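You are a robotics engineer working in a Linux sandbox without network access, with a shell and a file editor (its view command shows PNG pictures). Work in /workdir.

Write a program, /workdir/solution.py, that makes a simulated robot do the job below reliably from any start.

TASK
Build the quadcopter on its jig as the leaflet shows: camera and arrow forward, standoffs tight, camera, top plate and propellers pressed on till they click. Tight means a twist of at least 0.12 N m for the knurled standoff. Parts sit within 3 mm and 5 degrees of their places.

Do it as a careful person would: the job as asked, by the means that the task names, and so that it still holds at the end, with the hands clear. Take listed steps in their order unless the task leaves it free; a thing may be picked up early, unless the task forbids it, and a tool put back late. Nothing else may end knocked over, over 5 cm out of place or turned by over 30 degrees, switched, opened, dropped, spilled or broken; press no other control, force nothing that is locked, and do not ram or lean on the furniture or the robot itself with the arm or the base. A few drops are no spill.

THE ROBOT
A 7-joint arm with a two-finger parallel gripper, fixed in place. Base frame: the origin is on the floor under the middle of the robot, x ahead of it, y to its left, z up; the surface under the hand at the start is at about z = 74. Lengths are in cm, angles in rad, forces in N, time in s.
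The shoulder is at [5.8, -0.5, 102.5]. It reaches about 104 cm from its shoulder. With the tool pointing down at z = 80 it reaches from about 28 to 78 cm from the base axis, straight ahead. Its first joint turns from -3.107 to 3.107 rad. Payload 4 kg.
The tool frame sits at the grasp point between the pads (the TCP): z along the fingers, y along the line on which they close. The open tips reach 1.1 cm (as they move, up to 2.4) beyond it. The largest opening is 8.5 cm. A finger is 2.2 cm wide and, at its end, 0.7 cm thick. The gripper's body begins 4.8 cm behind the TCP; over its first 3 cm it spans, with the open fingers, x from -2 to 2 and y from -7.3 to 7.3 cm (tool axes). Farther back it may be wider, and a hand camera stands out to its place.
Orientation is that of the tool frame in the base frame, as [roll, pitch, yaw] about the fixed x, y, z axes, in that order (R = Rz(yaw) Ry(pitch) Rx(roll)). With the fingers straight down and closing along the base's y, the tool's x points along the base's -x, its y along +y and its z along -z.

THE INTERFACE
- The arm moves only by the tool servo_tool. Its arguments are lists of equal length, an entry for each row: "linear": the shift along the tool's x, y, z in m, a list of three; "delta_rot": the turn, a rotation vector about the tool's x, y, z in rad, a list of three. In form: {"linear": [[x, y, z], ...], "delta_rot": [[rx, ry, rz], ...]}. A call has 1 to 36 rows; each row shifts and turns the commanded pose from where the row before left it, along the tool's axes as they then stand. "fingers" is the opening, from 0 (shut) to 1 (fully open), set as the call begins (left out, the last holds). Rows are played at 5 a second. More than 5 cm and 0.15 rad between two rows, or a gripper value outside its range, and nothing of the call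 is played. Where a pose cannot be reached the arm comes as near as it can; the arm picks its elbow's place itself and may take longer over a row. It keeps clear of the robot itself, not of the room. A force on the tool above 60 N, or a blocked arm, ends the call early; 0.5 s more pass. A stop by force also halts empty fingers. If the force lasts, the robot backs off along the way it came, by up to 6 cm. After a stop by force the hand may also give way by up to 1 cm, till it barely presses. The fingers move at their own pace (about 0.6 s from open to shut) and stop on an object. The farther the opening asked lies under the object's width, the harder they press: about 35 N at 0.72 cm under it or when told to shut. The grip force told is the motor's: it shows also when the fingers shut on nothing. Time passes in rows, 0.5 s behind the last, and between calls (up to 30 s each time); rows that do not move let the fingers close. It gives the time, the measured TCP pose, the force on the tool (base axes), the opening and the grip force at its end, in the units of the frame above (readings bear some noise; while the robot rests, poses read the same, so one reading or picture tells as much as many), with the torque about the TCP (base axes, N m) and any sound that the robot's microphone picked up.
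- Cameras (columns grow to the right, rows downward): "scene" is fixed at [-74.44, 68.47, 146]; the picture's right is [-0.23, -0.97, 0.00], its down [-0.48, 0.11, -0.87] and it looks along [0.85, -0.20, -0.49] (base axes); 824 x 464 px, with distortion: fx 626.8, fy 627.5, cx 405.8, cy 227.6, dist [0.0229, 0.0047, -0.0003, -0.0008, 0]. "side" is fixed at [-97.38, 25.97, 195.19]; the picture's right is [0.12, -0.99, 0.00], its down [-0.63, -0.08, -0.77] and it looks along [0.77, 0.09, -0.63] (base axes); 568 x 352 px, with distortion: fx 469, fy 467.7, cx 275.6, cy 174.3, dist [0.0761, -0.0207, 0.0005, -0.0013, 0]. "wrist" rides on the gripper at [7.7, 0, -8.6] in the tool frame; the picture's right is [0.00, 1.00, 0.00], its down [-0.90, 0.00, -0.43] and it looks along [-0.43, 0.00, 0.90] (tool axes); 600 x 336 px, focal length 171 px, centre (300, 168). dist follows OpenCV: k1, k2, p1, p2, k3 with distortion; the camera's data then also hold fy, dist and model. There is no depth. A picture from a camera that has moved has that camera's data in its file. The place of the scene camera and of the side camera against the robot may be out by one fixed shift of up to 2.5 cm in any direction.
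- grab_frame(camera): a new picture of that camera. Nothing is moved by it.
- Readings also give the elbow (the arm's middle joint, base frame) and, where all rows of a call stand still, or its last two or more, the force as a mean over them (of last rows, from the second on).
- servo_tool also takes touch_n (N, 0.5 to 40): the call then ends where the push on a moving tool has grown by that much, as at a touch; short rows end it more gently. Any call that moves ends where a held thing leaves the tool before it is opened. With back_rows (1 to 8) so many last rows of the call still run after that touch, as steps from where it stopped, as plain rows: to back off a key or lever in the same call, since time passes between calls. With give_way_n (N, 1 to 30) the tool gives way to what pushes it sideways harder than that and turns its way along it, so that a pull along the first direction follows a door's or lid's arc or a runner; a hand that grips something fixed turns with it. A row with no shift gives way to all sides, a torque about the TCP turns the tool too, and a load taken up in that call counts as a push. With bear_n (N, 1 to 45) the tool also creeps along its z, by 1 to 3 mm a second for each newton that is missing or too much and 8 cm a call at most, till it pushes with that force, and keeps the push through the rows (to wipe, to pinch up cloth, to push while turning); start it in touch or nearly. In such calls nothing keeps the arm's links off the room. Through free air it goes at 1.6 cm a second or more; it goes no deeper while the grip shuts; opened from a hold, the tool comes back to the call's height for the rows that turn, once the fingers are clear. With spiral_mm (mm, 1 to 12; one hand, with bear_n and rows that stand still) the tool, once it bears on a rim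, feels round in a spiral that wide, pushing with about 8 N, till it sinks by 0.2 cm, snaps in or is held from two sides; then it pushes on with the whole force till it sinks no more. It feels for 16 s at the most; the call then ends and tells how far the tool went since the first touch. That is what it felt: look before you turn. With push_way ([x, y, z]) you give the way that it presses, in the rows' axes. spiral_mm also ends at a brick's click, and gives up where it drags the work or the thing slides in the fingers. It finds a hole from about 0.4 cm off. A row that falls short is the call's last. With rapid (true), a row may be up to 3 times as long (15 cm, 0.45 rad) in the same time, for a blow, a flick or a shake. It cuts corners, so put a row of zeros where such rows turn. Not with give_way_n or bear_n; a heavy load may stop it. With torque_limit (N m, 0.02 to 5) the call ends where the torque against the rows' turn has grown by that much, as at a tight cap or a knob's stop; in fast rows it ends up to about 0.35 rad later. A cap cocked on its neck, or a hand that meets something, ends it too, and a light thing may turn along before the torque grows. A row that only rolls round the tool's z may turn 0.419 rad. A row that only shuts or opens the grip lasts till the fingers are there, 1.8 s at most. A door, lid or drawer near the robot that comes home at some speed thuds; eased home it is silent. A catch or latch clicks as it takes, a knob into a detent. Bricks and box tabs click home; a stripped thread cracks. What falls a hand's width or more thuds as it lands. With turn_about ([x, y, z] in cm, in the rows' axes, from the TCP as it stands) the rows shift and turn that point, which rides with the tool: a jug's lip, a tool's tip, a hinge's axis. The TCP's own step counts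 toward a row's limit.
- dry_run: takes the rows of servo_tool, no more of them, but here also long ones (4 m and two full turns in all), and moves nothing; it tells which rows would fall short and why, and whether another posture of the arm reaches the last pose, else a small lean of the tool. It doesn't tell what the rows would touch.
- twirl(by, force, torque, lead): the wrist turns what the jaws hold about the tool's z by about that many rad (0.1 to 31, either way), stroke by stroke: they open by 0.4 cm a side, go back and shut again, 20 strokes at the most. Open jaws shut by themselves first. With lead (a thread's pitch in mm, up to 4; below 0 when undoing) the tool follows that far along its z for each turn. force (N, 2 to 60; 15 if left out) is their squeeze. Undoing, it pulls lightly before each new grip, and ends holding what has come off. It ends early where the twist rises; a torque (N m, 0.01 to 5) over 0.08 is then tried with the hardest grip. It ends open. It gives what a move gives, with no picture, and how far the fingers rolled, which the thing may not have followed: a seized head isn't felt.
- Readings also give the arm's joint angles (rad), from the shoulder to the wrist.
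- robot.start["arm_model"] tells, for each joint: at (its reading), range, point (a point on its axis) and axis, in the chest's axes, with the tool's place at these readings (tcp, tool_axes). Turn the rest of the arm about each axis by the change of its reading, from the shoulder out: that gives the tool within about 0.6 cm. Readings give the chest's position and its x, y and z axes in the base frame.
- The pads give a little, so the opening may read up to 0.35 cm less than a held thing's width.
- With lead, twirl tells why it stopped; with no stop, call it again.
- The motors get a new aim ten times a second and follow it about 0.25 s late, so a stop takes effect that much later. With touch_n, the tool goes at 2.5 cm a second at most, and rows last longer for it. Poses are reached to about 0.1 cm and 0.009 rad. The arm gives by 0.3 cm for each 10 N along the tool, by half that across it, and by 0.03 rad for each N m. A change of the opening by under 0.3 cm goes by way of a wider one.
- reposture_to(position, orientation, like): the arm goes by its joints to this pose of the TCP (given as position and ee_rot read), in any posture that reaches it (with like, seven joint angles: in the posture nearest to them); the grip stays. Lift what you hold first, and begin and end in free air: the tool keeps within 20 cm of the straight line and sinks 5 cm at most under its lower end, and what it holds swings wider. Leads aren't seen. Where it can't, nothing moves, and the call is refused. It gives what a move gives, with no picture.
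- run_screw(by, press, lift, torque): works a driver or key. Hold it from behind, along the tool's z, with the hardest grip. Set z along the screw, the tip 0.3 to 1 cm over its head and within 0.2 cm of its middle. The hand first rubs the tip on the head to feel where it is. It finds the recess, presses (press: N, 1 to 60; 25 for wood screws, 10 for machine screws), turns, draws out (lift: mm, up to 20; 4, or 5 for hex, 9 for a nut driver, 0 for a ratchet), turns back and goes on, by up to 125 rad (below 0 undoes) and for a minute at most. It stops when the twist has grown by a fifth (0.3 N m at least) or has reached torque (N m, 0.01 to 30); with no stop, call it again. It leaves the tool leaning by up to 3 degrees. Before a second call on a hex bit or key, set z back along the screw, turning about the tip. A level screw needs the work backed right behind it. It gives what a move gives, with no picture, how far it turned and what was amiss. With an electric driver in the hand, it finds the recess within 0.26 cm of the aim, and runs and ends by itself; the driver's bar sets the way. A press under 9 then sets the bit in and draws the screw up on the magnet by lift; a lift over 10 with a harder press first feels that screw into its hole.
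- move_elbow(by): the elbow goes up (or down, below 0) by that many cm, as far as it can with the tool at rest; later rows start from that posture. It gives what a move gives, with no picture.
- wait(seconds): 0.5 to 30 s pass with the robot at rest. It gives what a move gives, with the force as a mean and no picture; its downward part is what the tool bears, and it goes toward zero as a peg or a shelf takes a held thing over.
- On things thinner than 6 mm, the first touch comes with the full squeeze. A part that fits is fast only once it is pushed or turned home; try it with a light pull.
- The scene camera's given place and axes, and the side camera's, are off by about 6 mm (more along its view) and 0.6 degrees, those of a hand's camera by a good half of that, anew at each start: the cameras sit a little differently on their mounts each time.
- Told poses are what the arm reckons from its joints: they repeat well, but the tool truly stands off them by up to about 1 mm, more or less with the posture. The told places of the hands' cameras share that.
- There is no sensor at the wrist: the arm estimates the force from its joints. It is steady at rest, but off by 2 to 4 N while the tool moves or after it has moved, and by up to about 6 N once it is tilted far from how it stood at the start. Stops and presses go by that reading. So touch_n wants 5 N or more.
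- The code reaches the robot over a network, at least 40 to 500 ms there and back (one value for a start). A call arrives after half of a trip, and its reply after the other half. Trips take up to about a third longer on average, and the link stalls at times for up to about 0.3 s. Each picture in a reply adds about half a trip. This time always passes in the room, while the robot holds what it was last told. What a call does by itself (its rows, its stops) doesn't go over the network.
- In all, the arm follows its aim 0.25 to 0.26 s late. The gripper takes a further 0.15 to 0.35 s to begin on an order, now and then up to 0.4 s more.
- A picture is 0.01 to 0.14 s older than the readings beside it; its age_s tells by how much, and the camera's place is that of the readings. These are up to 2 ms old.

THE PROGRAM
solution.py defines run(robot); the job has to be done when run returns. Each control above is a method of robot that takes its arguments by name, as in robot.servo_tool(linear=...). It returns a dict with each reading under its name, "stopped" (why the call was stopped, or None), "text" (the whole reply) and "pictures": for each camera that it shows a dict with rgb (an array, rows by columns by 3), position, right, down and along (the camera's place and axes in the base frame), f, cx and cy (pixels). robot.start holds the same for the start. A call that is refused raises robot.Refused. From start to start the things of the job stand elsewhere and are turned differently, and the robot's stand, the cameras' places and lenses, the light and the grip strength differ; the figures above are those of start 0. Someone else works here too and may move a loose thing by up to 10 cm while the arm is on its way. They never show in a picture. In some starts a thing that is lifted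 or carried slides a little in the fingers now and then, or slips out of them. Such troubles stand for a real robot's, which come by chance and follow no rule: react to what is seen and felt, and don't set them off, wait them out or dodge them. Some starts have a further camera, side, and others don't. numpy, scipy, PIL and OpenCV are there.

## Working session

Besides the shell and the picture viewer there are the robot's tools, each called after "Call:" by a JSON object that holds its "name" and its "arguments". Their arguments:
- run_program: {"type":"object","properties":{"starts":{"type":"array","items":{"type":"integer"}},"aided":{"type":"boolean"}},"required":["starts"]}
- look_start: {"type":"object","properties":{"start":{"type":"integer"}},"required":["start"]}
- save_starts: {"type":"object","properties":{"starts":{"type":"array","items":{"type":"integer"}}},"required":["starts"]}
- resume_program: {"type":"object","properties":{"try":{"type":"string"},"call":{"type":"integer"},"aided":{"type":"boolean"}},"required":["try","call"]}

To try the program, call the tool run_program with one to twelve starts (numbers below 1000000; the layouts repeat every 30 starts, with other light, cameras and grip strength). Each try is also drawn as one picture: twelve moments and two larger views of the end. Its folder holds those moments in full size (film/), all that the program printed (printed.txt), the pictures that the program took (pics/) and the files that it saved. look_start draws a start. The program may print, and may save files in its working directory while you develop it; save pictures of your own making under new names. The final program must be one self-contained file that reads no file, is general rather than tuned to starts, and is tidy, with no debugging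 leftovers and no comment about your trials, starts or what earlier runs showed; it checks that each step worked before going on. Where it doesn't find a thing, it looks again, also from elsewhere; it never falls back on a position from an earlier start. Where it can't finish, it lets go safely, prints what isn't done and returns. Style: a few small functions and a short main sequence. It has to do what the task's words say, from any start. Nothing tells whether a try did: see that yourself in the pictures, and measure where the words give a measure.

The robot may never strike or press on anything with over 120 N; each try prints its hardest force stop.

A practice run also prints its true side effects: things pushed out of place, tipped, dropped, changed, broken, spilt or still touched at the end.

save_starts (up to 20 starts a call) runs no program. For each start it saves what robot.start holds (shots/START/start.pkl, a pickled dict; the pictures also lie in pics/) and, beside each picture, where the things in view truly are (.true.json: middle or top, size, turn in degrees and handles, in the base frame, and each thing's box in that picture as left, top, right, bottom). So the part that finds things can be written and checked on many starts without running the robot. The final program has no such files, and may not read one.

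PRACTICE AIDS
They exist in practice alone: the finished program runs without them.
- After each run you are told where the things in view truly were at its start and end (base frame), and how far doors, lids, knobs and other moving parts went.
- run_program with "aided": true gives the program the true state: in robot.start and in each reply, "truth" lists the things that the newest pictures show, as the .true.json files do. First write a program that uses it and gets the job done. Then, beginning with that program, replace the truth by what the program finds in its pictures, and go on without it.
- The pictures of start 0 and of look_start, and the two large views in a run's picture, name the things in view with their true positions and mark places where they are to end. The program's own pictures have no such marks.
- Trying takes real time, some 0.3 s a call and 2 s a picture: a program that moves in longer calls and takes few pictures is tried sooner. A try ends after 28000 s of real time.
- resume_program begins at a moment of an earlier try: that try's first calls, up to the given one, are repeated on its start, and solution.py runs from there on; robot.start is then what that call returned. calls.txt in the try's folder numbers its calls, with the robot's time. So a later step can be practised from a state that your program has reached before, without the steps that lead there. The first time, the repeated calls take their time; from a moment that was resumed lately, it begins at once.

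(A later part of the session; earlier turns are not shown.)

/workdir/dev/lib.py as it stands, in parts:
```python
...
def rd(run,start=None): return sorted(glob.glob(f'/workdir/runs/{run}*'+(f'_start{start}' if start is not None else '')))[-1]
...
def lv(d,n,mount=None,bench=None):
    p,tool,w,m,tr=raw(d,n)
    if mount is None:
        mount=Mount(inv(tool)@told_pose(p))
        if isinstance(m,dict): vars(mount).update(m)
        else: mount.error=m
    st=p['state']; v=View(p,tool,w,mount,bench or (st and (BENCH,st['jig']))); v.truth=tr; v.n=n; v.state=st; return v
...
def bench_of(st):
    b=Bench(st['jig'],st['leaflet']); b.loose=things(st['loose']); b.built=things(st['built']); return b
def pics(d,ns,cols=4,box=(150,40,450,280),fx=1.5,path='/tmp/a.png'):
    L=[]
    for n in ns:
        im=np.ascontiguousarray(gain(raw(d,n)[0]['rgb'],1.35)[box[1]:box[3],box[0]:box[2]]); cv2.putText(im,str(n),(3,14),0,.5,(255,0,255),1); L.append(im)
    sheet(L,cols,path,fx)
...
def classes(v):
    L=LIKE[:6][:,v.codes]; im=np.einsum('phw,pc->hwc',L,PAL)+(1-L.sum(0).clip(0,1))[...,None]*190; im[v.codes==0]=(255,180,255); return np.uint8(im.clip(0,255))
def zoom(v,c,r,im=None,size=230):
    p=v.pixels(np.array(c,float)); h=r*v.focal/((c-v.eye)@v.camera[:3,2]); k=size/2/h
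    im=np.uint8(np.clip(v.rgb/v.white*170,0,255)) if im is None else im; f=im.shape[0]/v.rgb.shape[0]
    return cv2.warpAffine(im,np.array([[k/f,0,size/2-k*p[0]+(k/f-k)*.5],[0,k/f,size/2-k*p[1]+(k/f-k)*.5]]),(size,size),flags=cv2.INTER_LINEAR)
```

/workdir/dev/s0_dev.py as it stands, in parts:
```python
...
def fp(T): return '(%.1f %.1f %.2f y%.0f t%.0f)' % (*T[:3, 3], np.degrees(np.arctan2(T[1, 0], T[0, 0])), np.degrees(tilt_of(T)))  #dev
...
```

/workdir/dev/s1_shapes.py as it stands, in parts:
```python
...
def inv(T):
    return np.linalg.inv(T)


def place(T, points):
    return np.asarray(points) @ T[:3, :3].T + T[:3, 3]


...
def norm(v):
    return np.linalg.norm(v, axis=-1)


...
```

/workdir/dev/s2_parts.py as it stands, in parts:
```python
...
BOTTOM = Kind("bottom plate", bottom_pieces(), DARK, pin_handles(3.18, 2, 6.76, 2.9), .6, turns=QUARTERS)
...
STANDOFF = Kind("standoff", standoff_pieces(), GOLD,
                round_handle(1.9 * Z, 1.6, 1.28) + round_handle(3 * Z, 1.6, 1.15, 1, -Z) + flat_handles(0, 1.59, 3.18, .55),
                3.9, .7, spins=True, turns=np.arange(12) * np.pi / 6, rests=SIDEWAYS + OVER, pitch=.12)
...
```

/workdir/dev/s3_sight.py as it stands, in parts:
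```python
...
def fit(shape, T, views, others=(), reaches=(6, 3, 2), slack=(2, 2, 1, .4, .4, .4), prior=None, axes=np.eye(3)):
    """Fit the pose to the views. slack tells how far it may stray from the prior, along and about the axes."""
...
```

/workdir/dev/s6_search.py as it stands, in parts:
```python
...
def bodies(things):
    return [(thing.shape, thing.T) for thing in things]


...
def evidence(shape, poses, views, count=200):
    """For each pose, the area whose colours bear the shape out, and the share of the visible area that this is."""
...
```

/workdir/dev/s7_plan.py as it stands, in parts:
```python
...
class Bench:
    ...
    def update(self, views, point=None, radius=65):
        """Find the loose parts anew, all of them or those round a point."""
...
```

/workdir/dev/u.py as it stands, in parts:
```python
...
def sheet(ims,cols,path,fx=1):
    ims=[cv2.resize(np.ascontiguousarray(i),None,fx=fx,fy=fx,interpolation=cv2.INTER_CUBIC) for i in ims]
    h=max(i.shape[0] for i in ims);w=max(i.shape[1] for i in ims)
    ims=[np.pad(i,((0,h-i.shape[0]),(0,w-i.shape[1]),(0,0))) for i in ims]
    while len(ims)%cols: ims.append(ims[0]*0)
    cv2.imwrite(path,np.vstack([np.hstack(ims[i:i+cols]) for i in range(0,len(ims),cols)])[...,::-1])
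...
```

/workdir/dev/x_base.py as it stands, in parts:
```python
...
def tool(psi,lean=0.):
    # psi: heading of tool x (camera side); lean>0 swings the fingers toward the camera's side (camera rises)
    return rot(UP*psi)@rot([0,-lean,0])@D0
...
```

```bash
cd /workdir/runs; grep -m2 'travel short' 014_start0/log.txt; grep -h 'travel short' 014_start{2,8,14,24,26}/log.txt | cut -c1-330; echo; tail -30 014_start19/log.txt | cut -c1-150 | head -22; cd ../dev; cat > t1.py <<'E'
from lib import *
d=rd('014',5); pics(d,[133,134,135,136],2,(0,0,600,336),1.3,'/tmp/a.png')
d=rd('014',26); pics(d,[87,88,89,90],2,(0,0,600,336),1.3,'/tmp/b.png')
E
python3 t1.py
```

```text
[64] travel short out of reach, approached as far as the arm can: row 13 (row 13: joint 7 at its end (1 is at the shoulder); short by 3.6 cm and 0.105 rad) [ 0.51  1.49 -1.87  1.04 -1.48 -1.87  3.06]
[68] travel short out of reach, approached as far as the arm can: row 12 (row 12: joint 7 at its end (1 is at the shoulder); short by 0.7 cm and 0.017 rad) [ 0.52  1.46 -1.8   1.04 -1.55 -1.83  3.06]
[245] travel short out of reach, approached as far as the arm can: row 18 (row 18: joint 7 at its end (1 is at the shoulder); short by 0.1 cm and 0.105 rad) [ 0.14  1.36 -1.42  0.52 -1.66 -1.89  3.05]
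[245] travel short out of reach, approached as far as the arm can: row 1 (row 1: joint 7 at its end (1 is at the shoulder); short by 1.0 cm and 0.0 rad) [ 0.13  1.36 -1.52  0.53 -1.57 -1.94  3.06]
[57] travel short out of reach, approached as far as the arm can: row 9 (row 9: joint 7 at its end (1 is at the shoulder); short by 0.3 cm and 0.122 rad) [ 1.66  1.44  1.87  1.34  1.64 -1.88 -3.06]
[138] travel short out of reach, approached as far as the arm can: row 2 (row 2: the arm would meet the robot's body; short by 0.8 cm and 0.035 rad) [ 1.74  0.79 -0.26  2.46 -1.45 -1.25  1.42]
[215] travel short out of reach, approached as far as the arm can: row 16 (row 16: joint 7 at its end (1 is at the shoulder); short by 0.4 cm and 0.122 rad) [ 0.92  1.38  1.77  1.24  1.69 -1.82 -3.06]

[30]  hover col 0.60 sup 0.79 n 219
[30]  fit red propeller (10.3 -2.1 0.58 y127 t0) sup 0.87 T(1 -0 -1 t0)
[30]  shut 1.80 of 1.80 [0. 0. 1.]
[31]  held [0.0 -0.5 0.1 0.7 -0.6 0.1] sup 0.80 w 1.80 T(0 -1 0 t0)
[32]  held [-0.5 -0.0 0.5 -0.5 0.4 0.1] sup 0.91 w 1.80 T(1 1 1 t1)
[32]  aside (17.0 -40.0 0.00 y-109 t0) [0.2 -0.1 -1.0 -0.2 0.0 -0.2] [-0.  0.  2.]
[34]  not found bottom plate (3.5 20.8 0.26 y151 t3) T(1 1 -0 t3)
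[37] look round [ 3. 21.  3.] [('red ar', 0.62), ('speed ', 0.61), ('blue p', 0.35), ('blue p', 0.23), ('flight', 0.31), ('camera', 0.59), ('clamp ', 
[39]  not found bottom plate (-13.4 28.6 0.27 y-56 t3) 
[42] look round [-14.  29.   3.] [('camera', 0.5), ('clamp ', 0.78), ('bottom', 0.66), ('top pl', 0.74)]
[44]  not found bottom plate (3.6 20.7 0.32 y61 t3) T(2 -0 -1 t3)
[47] look round [ 3. 21.  3.] [('red ar', 0.69), ('speed ', 0.61), ('blue p', 0.52), ('blue p', 0.24), ('flight', 0.3), ('camera', 0.48), ('clamp ', 0
[49]  not found bottom plate (3.5 20.7 0.28 y-119 t3) T(1 -0 -0 t3)
[52] look round [ 3. 21.  3.] [('red ar', 0.67), ('speed ', 0.57), ('blue p', 0.45), ('blue p', 0.29), ('flight', 0.32), ('camera', 0.55), ('clamp ', 
[54]  not found bottom plate (-13.5 28.6 0.27 y125 t3) 
[57] look round [-14.  29.   3.] [('camera', 0.47), ('clamp ', 0.77), ('top pl', 0.72), ('bottom', 0.53)]
[59]  not found bottom plate (3.6 20.6 0.64 y61 t7) T(-0 -0 -4 t3)
[62] look round [ 3. 21.  3.] [('red ar', 0.74), ('speed ', 0.59), ('blue p', 0.46), ('blue p', 0.4), ('flight', 0.43), ('camera', 0.49), ('clamp ', 0
[64]  not found bottom plate (-13.5 28.6 0.25 y-145 t2) 
[67] look round [-14.  29.   3.] [('camera', 0.45), ('clamp ', 0.76), ('top pl', 0.72), ('bottom', 0.22)]
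[69]  not found bottom plate (3.9 21.7 1.64 y73 t17) T(-1 8 -13 t3)
[72] look round [ 3. 22.  4.] [('red ar', 0.75), ('speed ', 0.56), ('blue p', 0.46), ('blue p', 0.4), ('flight', 0.35), ('camera', 0.48), ('clamp ', 0
```

View /tmp/a.png

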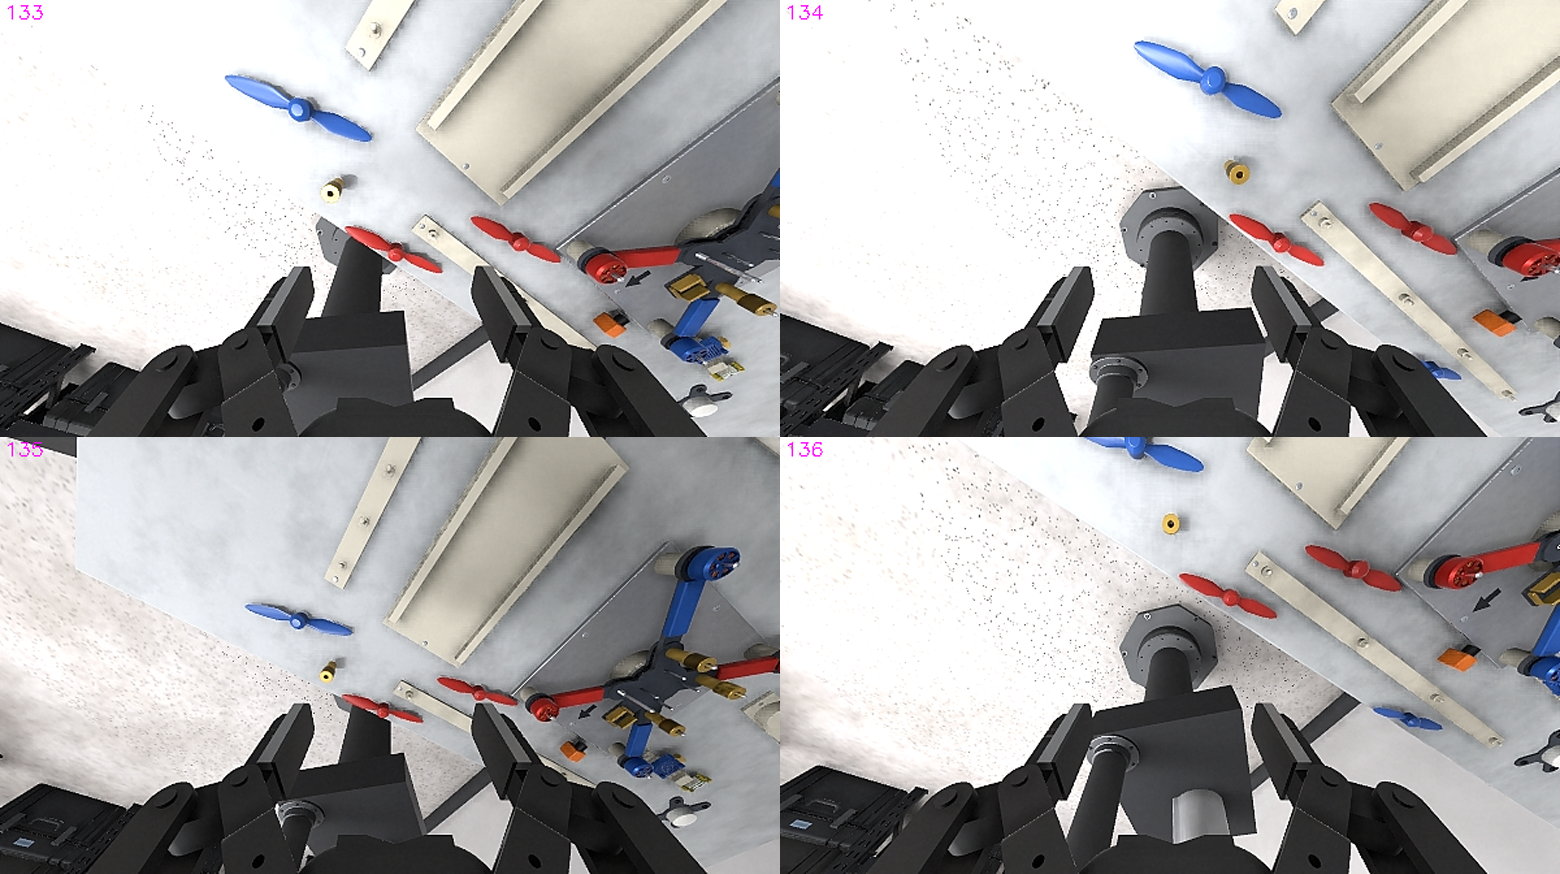

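```bash
cd /workdir/dev; cat > t1.py <<'E'
from lib import *
import lib
lib.VERBOSE=1
L=[]
for s,ns in ((5,(133,134)),(26,(87,88)),(6,(91,92))):
    d=rd('014',s); V=[lv(d,n) for n in ns]; b=bench_of(V[0].state)
    t=min([t for t in b.loose if t.kind is STANDOFF],key=lambda t:norm(t.middle-V[0].tool[:3,3]))
    print(s,fp(inv(b.jig)@t.T),t.trust,[evidence(t.shape,t.T[None],[v]) for v in V], fit(t.shape,t.T,V,b.bodies(t),(3,2))[1], V[0].white)
    for v in V: L+=[zoom(v,t.middle,3,size=200),zoom(v,t.middle,3,classes(v),size=200)]
    print([(x.kind.name,x.trust) for x in b.update(V,t.middle,9)])
sheet(L,4,'/tmp/a.png',1)
E
python3 t1.py
```

```text
5 (20.8 -35.1 0.06 y59 t2) 0.48304190256206975 [(array([-1.76], dtype=float32), array([-0.22], dtype=float32)), (array([4.25], dtype=float32), array([0.54], dtype=float32))] 0.7402322049549724 [151. 150. 147.]
[('blue propeller', np.float64(0.8130919991696262))]
26 (-2.8 -38.6 0.50 y18 t1) 0.6129285204267164 [(array([6.61], dtype=float32), array([0.62], dtype=float32)), (array([0.], dtype=float32), array([0.], dtype=float32))] 0.9067947845729407 [133. 139. 138.]
[('standoff', np.float64(0.6356556626313218))]
6 (16.7 -41.4 0.02 y-98 t1) 0.5781355278936412 [(array([-0.86], dtype=float32), array([-0.1], dtype=float32)), (array([3.24], dtype=float32), array([0.41], dtype=float32))] 0.6881319050490856 [130. 136. 139.]
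[]
```

View /tmp/a.png

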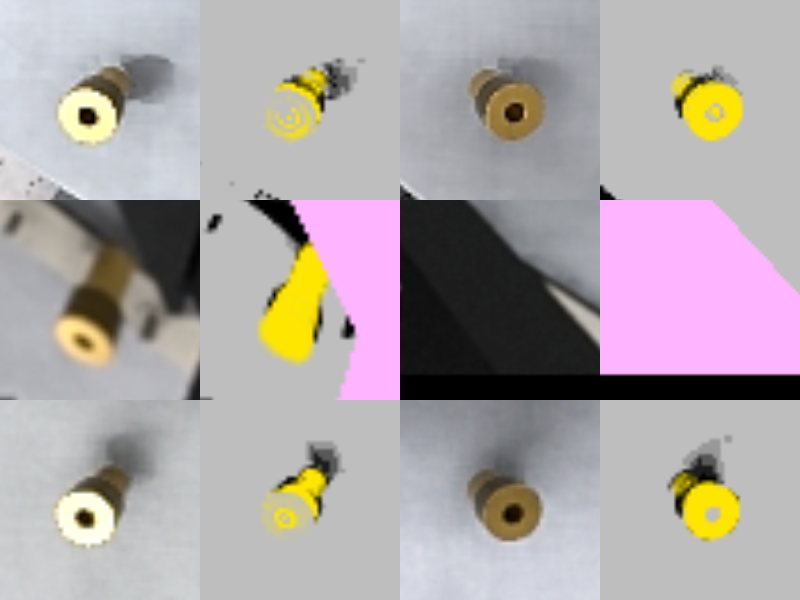

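```bash
cd /workdir/dev; cat > t1.py <<'E'
from lib import *
import lib
lib.VERBOSE=1
L=[]
for s,ns,k,at in ((26,(92,93),STANDOFF,(-24.4,-29.8,1)),(19,(33,34),BOTTOM,(3.5,20.8,1)),(19,(35,36),BOTTOM,(3.5,20.8,1))):
    d=rd('014',s); V=[lv(d,n) for n in ns]; b=bench_of(V[0].state)
    t=min([t for t in b.loose if t.kind is k],key=lambda t:norm(t.middle-place(b.jig,at)))
    print(s,fp(inv(b.jig)@t.T),t.trust,[evidence(t.shape,t.T[None],[v]) for v in V], fit(t.shape,t.T,V,b.bodies(t),(3,2))[1], V[0].white)
    r=4 if k is STANDOFF else 10
    for v in V: L+=[zoom(v,t.middle,r,size=300),zoom(v,t.middle,r,classes(v),size=300)]
    print([(x.kind.name,round(x.trust,2),fp(inv(b.jig)@x.T)) for x in b.update(V,t.middle,9)])
sheet(L,4,'/tmp/a.png',1)
E
python3 t1.py;  cd ../runs; grep -v -E 'hover|shut' 014_start8/log.txt | cut -c1-130 | sed -n 1,50p
```

```text
26 (-24.7 -29.8 0.03 y125 t3) 0.1855190433058126 [(array([-7.33], dtype=float32), array([-0.67], dtype=float32)), (array([2.64], dtype=float32), array([0.34], dtype=float32))] 0.507841812357316 [125. 130. 130.]
[]
19 (3.5 20.8 0.26 y151 t3) 0.7503585545669216 [(array([42.17], dtype=float32), array([0.91], dtype=float32)), (array([45.75], dtype=float32), array([0.98], dtype=float32))] 0.7214381752338105 [121. 126. 127.]
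[('speed controller', np.float64(0.68), '(8.0 18.3 1.79 y2 t47)'), ('flight controller', np.float64(0.38), '(8.7 25.0 1.28 y-3 t2)'), ('clamp plate', np.float64(0.64), '(3.5 20.7 0.28 y-29 t3)')]
[1] jig 0.57 (51.8 5.2 73.73 y-179 t0)
[7] calibrated (51.8 5.1 74.01 y-180 t0) [1.9 0.3 -1.9 -0.1 -0.0 0.5] [-0.5  1.1  0. ] [0.56 0.41 0.75 0.81 0.67 0.77 0.72]
[22] leaflet (-19.0 4.5 0.00 y-3 t0) missing [('flight controller', 1), ('top plate', 1)] weak [('blue arm', np.float64(0.28)), ('
[22] == bottom plate t 56 cpu 17
[24]  fit red arm (1.1 -8.8 0.39 y39 t0) sup 0.85 T(1 -0 2 t0)
[24]  plan aside at 14.0 -0.0 3.2 w 2.8 lean 0 cost 0.50
[25]  fit red arm (1.1 -8.8 0.47 y39 t0) sup 0.76 T(1 -1 1 t0)
[26]  held [0.4 -0.6 -0.2 -0.4 3.0 0.4] sup 0.82 w 2.76 T(1 -2 0 t0)
[27]  held [0.5 0.1 -0.0 0.3 -1.2 -0.2] sup 0.89 w 2.76 T(0 1 0 t3)
[27]  spot taken (20.5 -47.1 -0.00 y180 t0) stopped in row 3: TOUCH
[28]  held [-0.0 0.3 -0.0 0.6 -0.7 0.3] sup 0.91 w 2.76 T(-1 1 1 t2)
[28]  aside (15.6 -39.7 0.00 y-101 t0) [0.9 0.0 -0.3 -0.6 -0.1 -0.1] [ 0. -0.  0.]
[30]  fit red propeller (-9.5 -2.4 0.48 y26 t0) sup 0.88 
[30]  plan aside at 0.0 -0.0 2.7 w 1.8 lean 0 cost 0.23
[31]  fit red propeller (-9.5 -2.4 0.47 y26 t0) sup 0.88 
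[32]   wide 0.05 0.07
[32]  held [-0.7 0.1 -0.0 -0.1 -1.6 0.1] sup 0.07 w 1.77 
[32] !! the part is not seen in the fingers 
[32]  aside (2.0 31.0 -0.00 y-71 t0) [1.3 -0.0 -1.4 -0.3 -0.1 -0.1] [-2.  0.  4.]
[34]  fit bottom plate (-1.1 16.6 0.01 y-175 t0) sup 0.62 T(-1 -0 2 t3)
[34]  plan direct at 3.2 0.0 3.6 w 6.8 lean 0 cost 0.00
[35]  fit bottom plate (-1.1 16.7 0.01 y-175 t0) sup 0.56 T(-1 0 2 t3)
[36]  held [-2.3 0.1 -1.9 -0.6 2.0 0.5] sup 0.83 w 6.76 T(1 -0 2 t2)
[37]  held [-0.2 0.1 0.2 0.0 0.3 0.1] sup 0.75 w 6.76 T(-0 -2 1 t0)
[37]  down [1.0 -0.9 5.5 -0.1 -0.2 -0.3] [-2.  1. -1.] stopped in row 5: TOUCH
[37]  bear 10 {'spiral_mm': 3} [-2. -1. -1.] the tool went since the first touch: [-0.12, 0.19, -0.66] / stopped in row 3: it sank
[37]  after [-0.1 0.5 -1.4 -0.4 -0.0 -0.3]
[38]  end [-0.3 1.0 -2.4 0.4 0.0 -0.3] sup 0.62 col 0.86 T(0 -0 -1 t0)
[38] == blue arm t 176 cpu 22
[40]  fit blue arm (5.1 -13.0 2.87 y-75 t12) sup 0.37 T(1 7 0 t9)
[40]  plan direct at 14.0 -0.0 3.2 w 2.8 lean 0 cost 0.74
[41]  fit blue arm (5.1 -13.0 2.84 y-75 t12) sup 0.42 T(1 7 1 t9)
[42]  held [1.3 -2.1 -1.4 0.3 4.2 -4.2] sup 0.81 w 2.76 T(2 0 1 t12)
[42]   ~ heard: thud t 195.2
[42] !! the part slipped out heard: thud / stopped in row 10: the held thing left the tool
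[45] look round [  5. -10.   1.] [('blue p', 0.6), ('blue a', 0.22), ('stando', 0.69), ('stando', 0.38)]
[47]  fit blue arm (-1.9 -6.9 0.69 y-71 t7) sup 0.41 T(-4 6 2 t4)
[47]  plan direct at 7.8 -0.0 2.4 w 1.8 lean 0 cost 0.14
[48]  fit blue arm (-1.9 -7.0 0.77 y-71 t8) sup 0.41 T(-4 5 2 t4)
[49]   wide 0.46 0.58
[49]  held [-6.6 -0.5 -0.2 0.8 -4.5 0.0] sup 0.74 w 1.95 T(-1 -1 1 t2)
[50]  held [-1.2 0.4 0.8 1.4 2.5 0.1] sup 0.66 w 1.92 T(2 -0 2 t8)
[50]  down [-0.2 -0.4 0.0 -0.3 -0.1 -0.2] [-2. -1.  1.] 
[51]  end [-1.0 0.0 -1.6 0.1 -0.3 -0.5] sup 0.65 col 0.58 T(-0 1 0 t0)
[51] == red arm t 239 cpu 27
[53]  fit red arm (1.8 -43.6 -0.01 y-152 t0) sup 0.86 T(1 0 -0 t0)
[53]  plan direct at 3.0 0.0 2.4 w 1.8 lean 0 cost 0.80
[54]  fit red arm (1.8 -43.6 -0.01 y-152 t0) sup 0.81 T(1 0 -0 t0)
[55]  held [0.2 0.2 0.5 0.4 -0.1 -0.2] sup 0.82 w 1.80 T(-0 -0 1 t0)
[56]  held [0.0 -0.0 0.7 -0.5 -0.2 -0.0] sup 0.78 w 1.80 T(0 -1 1 t0)Traceback (most recent call last):
  File "/workdir/dev/t1.py", line 7, in <module>
    t=min([t for t in b.loose if t.kind is k],key=lambda t:norm(t.middle-place(b.jig,at)))
ValueError: min() iterable argument is empty
```

View /tmp/a.png

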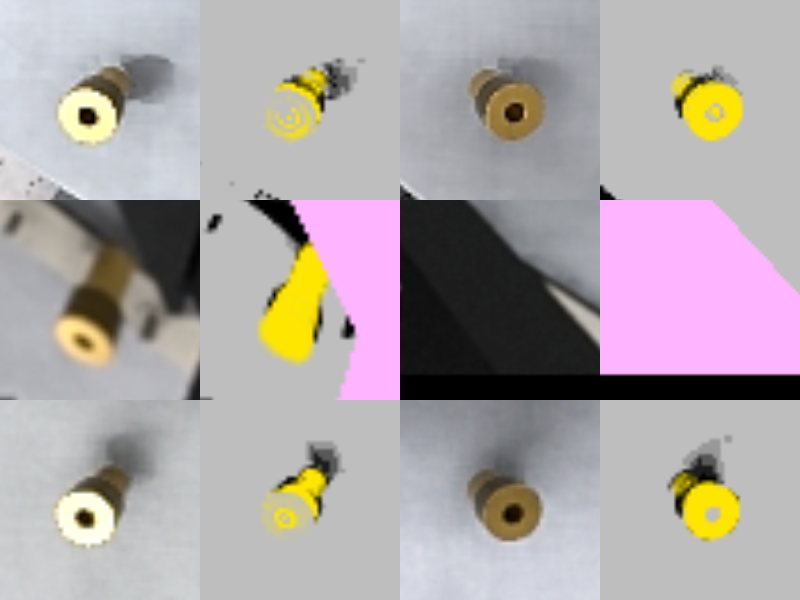

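```bash
cd /workdir/dev; cat > t1.py <<'E'
from lib import *
L=[]
for s,ns,at,r in ((26,(92,93),(-24.4,-29.8,1.5),4),(19,(33,34),(3.5,20.8,1),10),(8,(39,40),(7,-20,3),12)):
    d=rd('014',s); V=[lv(d,n) for n in ns]; b=bench_of(V[0].state); c=place(b.jig,at)
    for v in V: L+=[zoom(v,c,r,size=330),zoom(v,c,r,classes(v),size=330)]
sheet(L,4,'/tmp/a.png',1)
E
python3 t1.py;  cd ../runs; grep -v -E 'hover|shut' 014_start8/log.txt | cut -c1-130 | sed -n 51,100p
```

```text
[56]  down [0.8 -1.0 -0.8 -0.4 0.0 -0.3] [-1.  1.  1.] stopped in row 21: TOUCH
[57]  end [-0.5 -0.2 -1.2 -2.0 -0.9 -0.3] sup 0.84 col 0.85 T(-0 -2 0 t0)
[57] == blue arm t 273 cpu 28
[59]  fit blue arm (-15.7 -17.4 -0.05 y-86 t4) sup 0.42 T(-0 14 -3 t9)
[59]  plan direct at 9.2 0.0 2.4 w 1.8 lean 0 cost 0.44
[60]  fit blue arm (-15.7 -17.5 -0.09 y-86 t4) sup 0.43 T(0 13 -3 t9)
[61]   wide 0.36 0.37
[61]  held [0.6 0.4 2.8 0.6 4.1 -0.3] sup 0.43 w 1.89 T(1 12 -1 t6)
[62]   wide 0.32 0.36
[62]  held [-0.4 0.1 1.5 0.4 -1.3 0.1] sup 0.37 w 1.89 T(9 8 -0 t9)
[62]  down [-0.0 -0.1 26.8 -0.2 0.2 -0.1] [-1.  1.  0.] stopped in row 14: TOUCH
[62]  bear 10 {'spiral_mm': 3} [1. 2. 7.] the tool went since the first touch: [0.07, 0.11, -0.08]
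[62]  after [1.1 0.8 24.9 -0.2 -0.5 0.0]
[63]   wide 0.35 0.38
[63]  held [0.4 -0.1 -0.0 -0.3 -14.7 0.2] sup 0.47 w 1.83 T(11 10 -2 t24)
[63]  down [0.5 0.6 24.7 0.0 0.4 -0.3] [0. 2. 1.] stopped in row 14: TOUCH
[63]  bear 10 {'spiral_mm': 3} [-0.  4.  7.] the tool went since the first touch: [0.11, 0.09, -0.09]
[63]  after [1.5 1.8 22.9 0.1 -0.4 -0.8]
[64]   wide 0.16 0.20
[64]  held [0.9 -0.1 0.2 -0.1 -13.4 0.3] sup 0.27 w 1.83 T(11 10 -2 t25)
[64]  down [1.6 0.2 22.6 -0.0 -0.2 0.1] [-2.  1.  0.] stopped in row 14: TOUCH
[64]  bear 10 {'spiral_mm': 3} [-1.  0.  0.] the tool went since the first touch: [0.55, 0.36, -0.62] / stopped in row 3: it sank 
[64]  after [5.8 6.5 14.3 1.4 -0.9 -1.5]
[64] !! the part does not go on 
[64]  aside (11.5 -16.6 -0.00 y176 t0) [0.4 -0.3 -4.6 0.0 -0.6 0.1] [-2. -0.  3.]
[66]  fit blue arm (10.1 -16.4 -0.01 y177 t0) sup 0.81 T(-1 -0 -0 t0)
[66]  plan direct at 7.8 0.0 2.4 w 1.8 lean 0 cost 0.30
[67]  fit blue arm (10.1 -16.4 -0.01 y177 t0) sup 0.78 T(-0 -1 -0 t0)
[68]  held [0.2 -0.8 0.1 -0.2 -0.4 0.2] sup 0.81 w 1.89 T(0 -1 -0 t0)
[69]  held [0.0 0.1 -0.8 0.5 -0.9 -0.2] sup 0.68 w 1.89 T(0 -1 -1 t0)
[69]  down [-0.1 -1.2 9.7 -0.3 0.3 0.1] [ 0. -0.  1.] stopped in row 20: TOUCH
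[69]  bear 10 {'spiral_mm': 3} [-2. -1.  6.] the tool went since the first touch: [0.35, 0.52, -0.44]
[69]  after [1.2 9.0 0.5 1.3 -1.4 -4.0]
[70]  end [0.2 1.9 -2.3 0.1 -4.2 -4.1] sup 0.35 col 0.63 T(6 4 3 t3)
[72]  end [-1.4 1.4 2.0 -6.9 -2.4 -3.3] sup 0.37 col 0.62 T(6 4 3 t3)
[72] !! the part is not on its seat 
[75] look round [ 0. -8.  1.] [('red ar', 0.52), ('blue p', 0.55), ('blue a', 0.21), ('stando', 0.48)]
[77]  not found red arm (2.7 -2.7 2.27 y128 t12) T(3 -1 12 t18)
[80] look round [-3.  4.  3.] [('red pr', 0.35), ('red ar', 0.15), ('speed ', 0.57), ('blue a', 0.14), ('blue p', 0.18)]
[82]  fit red arm (0.5 -10.1 1.09 y105 t0) sup 0.17 
[82]  first blue arm
[84]  fit blue arm (-0.2 -0.9 3.57 y-138 t4) sup 0.70 T(0 -1 0 t3)
[84]  plan aside at 7.8 0.0 2.4 w 1.8 lean 0 cost 0.37
[85]  fit blue arm (-0.2 -0.9 3.59 y-138 t4) sup 0.73 T(1 -1 0 t3)
[86]  held [0.1 0.6 -0.1 0.8 0.8 0.1] sup 0.75 w 1.89 T(0 -1 0 t3)
[87]  held [-0.1 0.0 0.4 0.2 -0.1 0.0] sup 0.77 w 1.83 T(1 -0 1 t1)
[87]  spot taken (19.1 -38.2 0.00 y-127 t0) stopped in row 5: TOUCH
[88]  held [0.2 -0.1 -0.5 -0.4 0.2 -0.0] sup 0.77 w 1.83 T(-1 -0 -0 t1)
[88]  spot taken (19.4 -48.4 -0.00 y171 t0) stopped in row 5: TOUCH
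[89]   wide 0.19 0.65
```

View /tmp/a.png

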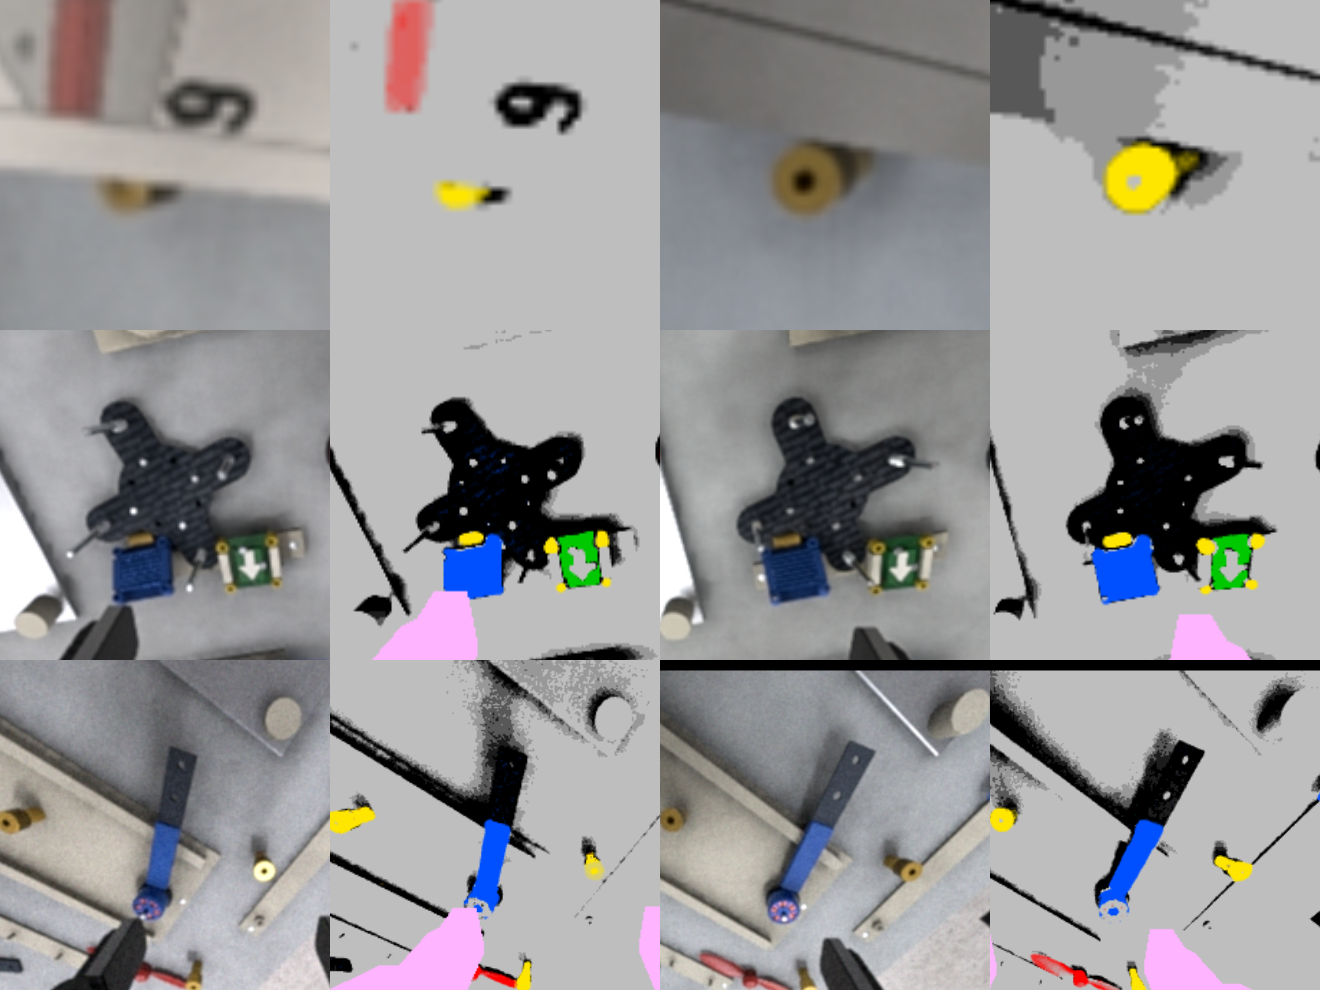

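```bash
cd /workdir/runs; grep -E '==|!!|not found|plan|thud|aside \(| fit ' 014_start2/log.txt | uniq -w5 | cut -c1-125 | sed -n '/== camera/,$p' | head -120; head -c 600 014_start0/calls.txt
```

```text
[131] == camera t 1569 cpu 50
[133]  fit camera (-1.0 21.1 -0.00 y82 t0) sup 0.60 T(-1 1 -1 t90)
[134]  fit camera (-0.9 21.1 -0.00 y83 t0) sup 0.50 T(-1 1 -1 t90)
[139]  fit camera (-0.8 21.0 0.15 y84 t7) sup 0.72 T(0 1 -3 t90)
[140]  fit camera (-1.0 21.0 -0.00 y84 t0) sup 0.66 T(-1 1 -1 t90)
[144] !! the part does not go on 
[146]  fit camera (6.0 -14.7 0.89 y-161 t90) sup 0.88 T(-1 -0 0 t90)
[147]  fit camera (6.1 -14.7 0.89 y-162 t90) sup 0.84 T(-1 -0 0 t90)
[149]  aside (17.5 -36.8 0.00 y-157 t0) [-0.1 -0.4 -0.5 -0.1 0.2 -0.1] [ 2. -2.  6.]
[151]  fit camera (17.5 -36.7 0.01 y-158 t0) sup 0.88 T(-1 0 1 t0)
[152]  fit camera (17.5 -36.7 0.01 y-158 t0) sup 0.89 T(-1 0 1 t0)
[157] == speed controller t 1786 cpu 55
[159]  fit speed controller (6.1 18.0 0.68 y-10 t17) sup 0.79 T(0 1 0 t17)
[160]  fit speed controller (6.0 18.0 0.69 y-10 t16) sup 0.81 T(0 1 0 t17)
[163] == flight controller t 1823 cpu 56
[165]  fit flight controller (8.5 26.0 1.26 y-180 t0) sup 0.62 T(-0 0 -1 t0)
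[166]  fit flight controller (8.5 26.0 1.22 y-180 t0) sup 0.63 T(-0 0 -0 t0)
[169] == top plate t 1865 cpu 57
[171]  fit top plate (4.6 44.0 -0.01 y117 t0) sup 0.94 T(-0 1 2 t0)
[172]  fit top plate (4.6 44.0 -0.01 y117 t0) sup 0.89 T(-0 1 2 t0)
[175] == blue propeller t 1904 cpu 58
[179]  fit blue propeller (17.1 10.6 0.44 y146 t9) sup 0.91 T(-1 1 -0 t9)
[180]  fit blue propeller (17.1 10.6 0.45 y146 t9) sup 0.89 T(-1 1 -0 t9)
[185] == red propeller t 1952 cpu 59
[189]  fit red propeller (16.1 -5.9 0.90 y86 t90) sup 0.53 
[190]  fit red propeller (16.1 -5.9 0.90 y87 t90) sup 0.53 
[192]  aside (8.4 34.7 1.08 y32 t32) [1.3 1.1 -2.5 0.3 -0.4 0.3] [ 3. -2.  2.]
[194]  fit red propeller (17.3 -30.8 0.01 y-163 t0) sup 0.88 T(-1 0 0 t1)
[195]  fit red propeller (17.3 -30.8 0.01 y-163 t0) sup 0.91 T(-1 0 0 t1)
[198] == blue propeller t 2039 cpu 60
[202]  fit blue propeller (19.9 44.4 -0.01 y-49 t0) sup 0.91 
[203]  fit blue propeller (19.9 44.4 -0.01 y-49 t0) sup 0.89 
[205] !! the part is not seen in the fingers 
[207]  fit blue propeller (3.9 -15.9 0.00 y-8 t0) sup 0.89 
[208]  fit blue propeller (3.9 -15.9 0.00 y-8 t0) sup 0.88 
[211] == red propeller t 2124 cpu 62
[215]  fit red propeller (8.0 35.6 0.93 y29 t92) sup 0.65 
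[216]  fit red propeller (8.0 35.6 0.94 y29 t92) sup 0.64 
[218]  aside (8.3 37.7 0.94 y30 t30) [0.8 1.1 -0.9 0.4 -0.1 -0.3] [ 3. -1.  1.]
[220]  fit red propeller (8.3 38.2 0.95 y33 t93) sup 0.64 
[221]  fit red propeller (8.3 38.2 0.96 y34 t93) sup 0.62 
[223]  aside (8.4 37.8 0.84 y46 t30) [-0.4 1.1 -0.5 0.3 -0.0 -0.0] [ 2. -3.  3.]
[225]  fit red propeller (8.1 38.3 0.89 y46 t90) sup 0.66 
[226]  fit red propeller (8.1 38.3 0.89 y46 t90) sup 0.59 
[228]  aside (8.3 36.3 0.61 y151 t29) [0.3 -0.0 3.1 -0.4 0.0 -0.0] [-0. -0.  5.]
[230]  fit red propeller (8.2 35.9 0.94 y144 t92) sup 0.62 
[231]  fit red propeller (8.2 35.9 0.89 y144 t90) sup 0.60 
[233]  aside (10.3 35.4 1.00 y166 t32) [-0.9 -0.4 -1.4 0.1 -0.0 -0.0] [1. 0. 4.]
[235]  fit red propeller (10.3 35.2 0.92 y162 t91) sup 0.61 
[236]  fit red propeller (10.3 35.2 0.95 y163 t93) sup 0.61 
[238]  aside (12.2 34.4 0.98 y173 t30) [0.2 -0.3 -2.2 0.0 -0.4 0.0] [1. 0. 3.]
[240]  fit red propeller (12.2 33.6 0.89 y163 t90) sup 0.59 
[241]  fit red propeller (12.1 33.6 1.00 y165 t94) sup 0.61 
[243]  aside (11.3 36.7 0.81 y29 t29) [0.7 -0.6 -0.6 0.1 -0.1 0.0] [ 4. -1.  3.]
[245]  fit red propeller (10.9 37.9 0.89 y-154 t90) sup 0.63 
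[250]  fit red propeller (10.9 37.9 0.99 y26 t95) sup 0.61 
[251]  fit red propeller (10.9 37.9 0.89 y26 t90) sup 0.61 
[253]  aside (10.4 38.9 1.01 y59 t32) [0.3 -0.1 -1.9 0.2 -0.0 0.2] [ 2. -1.  2.]
[255]  fit red propeller (8.0 40.6 0.65 y59 t0) sup 0.92 
[256]  fit red propeller (8.0 40.6 0.65 y59 t0) sup 0.91 
[260] !! the part does not go on 
[262]  fit red propeller (2.2 21.1 0.67 y-109 t0) sup 0.86 
[263]  fit red propeller (2.2 21.1 0.67 y-109 t0) sup 0.85 
[267] !! the part does not go on 
[269]  fit red propeller (2.1 22.1 0.65 y-105 t0) sup 0.86 
[270]  fit red propeller (2.1 22.1 0.64 y-105 t0) sup 0.87 
[274] !! the part does not go on 
[279]  fit red propeller (6.2 -19.4 0.74 y-6 t0) sup 0.79 
[280]  fit red propeller (6.2 -19.4 0.68 y-6 t0) sup 0.77 
[282] !! the part slipped out the tool went since the first touch: [-0.55, -0.86, -1.25] / stopped in row 3: the held thing l
[314]  fit red propeller (4.3 -16.1 0.90 y0 t90) sup 0.63 
[315]  fit red propeller (4.3 -16.1 0.90 y0 t90) sup 0.57 
[317] !! the part slipped out stopped in row 2: the held thing left the tool
[322]  fit red propeller (17.8 -36.7 0.01 y-94 t0) sup 0.89 
[323]  fit red propeller (17.8 -36.7 0.01 y-94 t0) sup 0.90 
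[328] !! the part is not on its seat 
1 8.4 s reposture_to
2 9.2 s servo_tool
3 9.2 s grab_frame
4 12.1 s servo_tool
5 12.1 s grab_frame
6 15.2 s servo_tool
7 15.3 s grab_frame
8 18.5 s servo_tool
9 18.6 s grab_frame
10 23.2 s servo_tool
11 23.3 s grab_frame
12 26.3 s servo_tool
13 26.3 s grab_frame
14 29.6 s servo_tool
15 29.6 s grab_frame
16 33.1 s servo_tool
17 33.2 s grab_frame
18 35.5 s servo_tool
19 35.6 s grab_frame
20 37.0 s servo_tool
21 37.1 s grab_frame
22 38.5 s servo_tool
23 38.6 s grab_frame
24 40.7 s servo_tool
25 40.8 s grab_frame
26 42.2 s servo_tool
27 42.2 s grab_frame
28 43.6 s servo_tool
29 43.7 s grab_frame
3
```

```bash
cd /workdir/runs; sed -n '/^\[131\] ==/,/^\[146\]/p' 014_start2/log.txt | cut -c1-150 | grep -v hover; sed -n '/^\[255\]/,/^\[260\] !!/p' 014_start2/log.txt | cut -c1-150; tail -12 014_start2/log.txt | cut -c1-150; cd ../dev; cat > t1.py <<'E'
from lib import *
L=[]
d=rd('014',2)
for ns,at,r in (((132,133),(-1,21,1),3.5),((164,165),(8.5,26,1.5),3.5),((214,215),(8,35.6,1),7),((254,255),(8,40.6,1),7),((204,205),None,7)):
    V=[lv(d,n) for n in ns]; b=bench_of(V[0].state)
    for v in V:
        c=place(b.jig,at) if at else v.tool[:3,3]
        L+=[zoom(v,c,r,size=300)]
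d=rd('014',8)
for n in (31,32): v=lv(d,n); L+=[zoom(v,v.tool[:3,3],7,size=300)]
sheet(L,4,'/tmp/a.png',1)
E
python3 t1.py
```

```text
[131] == camera t 1569 cpu 50
[133]  fit camera (-1.0 21.1 -0.00 y82 t0) sup 0.60 T(-1 1 -1 t90)
[133]  plan direct at 0.0 -0.0 3.3 w 1.8 lean 0 cost 0.23
[134]  fit camera (-0.9 21.1 -0.00 y83 t0) sup 0.50 T(-1 1 -1 t90)
[134]  shut 2.23 of 1.78 [0. 1. 0.]
[134] !! the grip has the wrong width 
[137] look round [-1. 21.  1.] [('speed ', 0.66), ('blue p', 0.71), ('flight', 0.33), ('camera', 0.54)]
[139]  fit camera (-0.8 21.0 0.15 y84 t7) sup 0.72 T(0 1 -3 t90)
[139]  plan direct at 0.6 0.0 3.2 w 3.0 lean 0 cost 1.17
[140]  fit camera (-1.0 21.0 -0.00 y84 t0) sup 0.66 T(-1 1 -1 t90)
[140]  shut 3.07 of 3.04 [2. 0. 1.]
[141]  held [1.4 0.6 -0.9 0.1 -0.9 1.4] sup 0.66 w 3.07 T(-2 -1 -1 t90)
[142]  held [1.5 -0.1 0.6 1.1 0.9 0.1] sup 0.73 w 3.07 T(-3 2 -4 t87)
[142]  down [0.1 0.6 11.7 0.4 -0.0 -0.0] [ 0. -0.  0.] stopped in row 4: TOUCH
[142]  bear 20 {'spiral_mm': 3} [2. 2. 6.] the tool went since the first touch: [0.67, -0.74, -0.03]
[142]  after [6.7 -7.6 11.1 0.9 -0.4 -2.0]
[143]  held [-0.0 -0.1 0.1 0.8 -0.2 0.3] sup 0.81 w 3.07 T(-3 2 -4 t88)
[143]  down [1.5 1.1 11.7 0.2 0.2 -0.1] [1. 0. 1.] stopped in row 4: TOUCH
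[143]  bear 20 {'spiral_mm': 3} [3. 1. 7.] the tool went since the first touch: [0.45, -0.87, -0.05]
[143]  after [5.9 -8.2 11.2 0.7 -0.5 -2.4]
[144]  held [-0.0 -0.1 0.0 0.4 0.1 0.3] sup 0.75 w 3.07 T(-2 3 -4 t88)
[144]  down [0.6 1.3 11.8 0.4 -0.2 -0.1] [1. 0. 1.] stopped in row 4: TOUCH
[144]  bear 20 {'spiral_mm': 3} [3. 3. 8.] the tool went since the first touch: [0.57, -0.81, -0.06]
[144]  after [6.3 -8.4 10.9 0.6 -0.6 -2.7]
[144] !! the part does not go on 
[144]  aside (6.5 -15.8 -0.00 y-163 t0) [-0.1 0.8 3.4 0.4 0.0 0.2] [1. 0. 1.]
[146]  fit camera (6.0 -14.7 0.89 y-161 t90) sup 0.88 T(-1 -0 0 t90)
[255]  fit red propeller (8.0 40.6 0.65 y59 t0) sup 0.92 
[255]  plan direct at 0.0 0.0 2.5 w 1.8 lean 0 cost 0.00
[256]  hover col 0.86 sup 0.81 n 225
[256]  fit red propeller (8.0 40.6 0.65 y59 t0) sup 0.91 
[256]  shut 1.80 of 1.80 [ 1. -0.  2.]
[257]  held [0.0 -0.3 0.3 -1.4 -1.1 0.1] sup 0.84 w 1.80 
[258]  held [0.0 -0.0 -1.0 0.0 0.4 -0.1] sup 0.67 w 1.80 
[258]  down [-0.2 -0.1 14.8 -0.0 0.2 0.1] [ 0. -1.  3.] stopped in row 4: TOUCH
[258]  bear 20 {'spiral_mm': 3} [-1.  1.  8.] the tool went since the first touch: [0.2, 0.22, 0.0]
[258]  after [2.8 1.8 14.3 0.3 0.0 0.1]
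[259]  held [1.2 -0.4 -2.4 -0.9 1.6 -0.3] sup 0.63 w 1.80 
[259]  down [1.5 -0.1 17.3 0.4 -0.2 -0.1] [ 1. -0.  2.] stopped in row 3: TOUCH
[259]  bear 20 {'spiral_mm': 3} [ 3. -0.  7.] the tool went since the first touch: [0.95, 0.04, -0.29]
[259]  after [10.4 0.5 13.7 0.1 -0.5 -0.3]
[260]  held [-0.1 0.4 0.5 0.2 -0.4 0.4] sup 0.61 w 1.80 
[260]  down [0.4 0.7 16.6 0.1 0.2 -0.1] [ 0. -1.  2.] stopped in row 4: TOUCH
[260]  bear 20 {'spiral_mm': 3} [ 1. -0.  3.] the tool went since the first touch: [-0.5, 0.58, -0.62] / stopped in row 3: it sank and bears again, or
[260]  after [-4.9 6.7 10.3 0.4 -0.1 -0.4]
[260] !! the part does not go on 
[323]  fit red propeller (17.8 -36.7 0.01 y-94 t0) sup 0.90 
[323]  shut 1.80 of 1.80 [0. 1. 0.]
[324]  held [-0.5 1.1 -0.0 -0.4 -0.1 0.0] sup 0.92 w 1.80 
[325]  held [2.1 0.0 -2.1 -1.6 0.4 0.2] sup 0.72 w 1.80 
[325]  down [0.0 0.1 9.7 -0.0 -0.2 -0.2] [1. 1. 1.] stopped in row 5: TOUCH
[325]   ~ heard: snap t 2990.3
[325]  bear 20 {'spiral_mm': 3} [1. 1. 2.] the tool went since the first touch: [0.15, -0.39, -0.9] / heard: snap / stopped in row 3: it sank and bear
[325]  after [1.6 -4.0 0.4 -1.0 -0.5 -0.3]
[326]  end [0.4 -3.7 -0.8 -0.2 0.3 -0.0] sup 0.73 col 0.51 
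[328]  end [0.0 -3.4 -1.1 -0.7 0.2 -0.0] sup 0.85 col 0.49 
[328] !! the part is not on its seat 
[331] look round [  9. -16.   1.] [('red pr', 0.41)]
```

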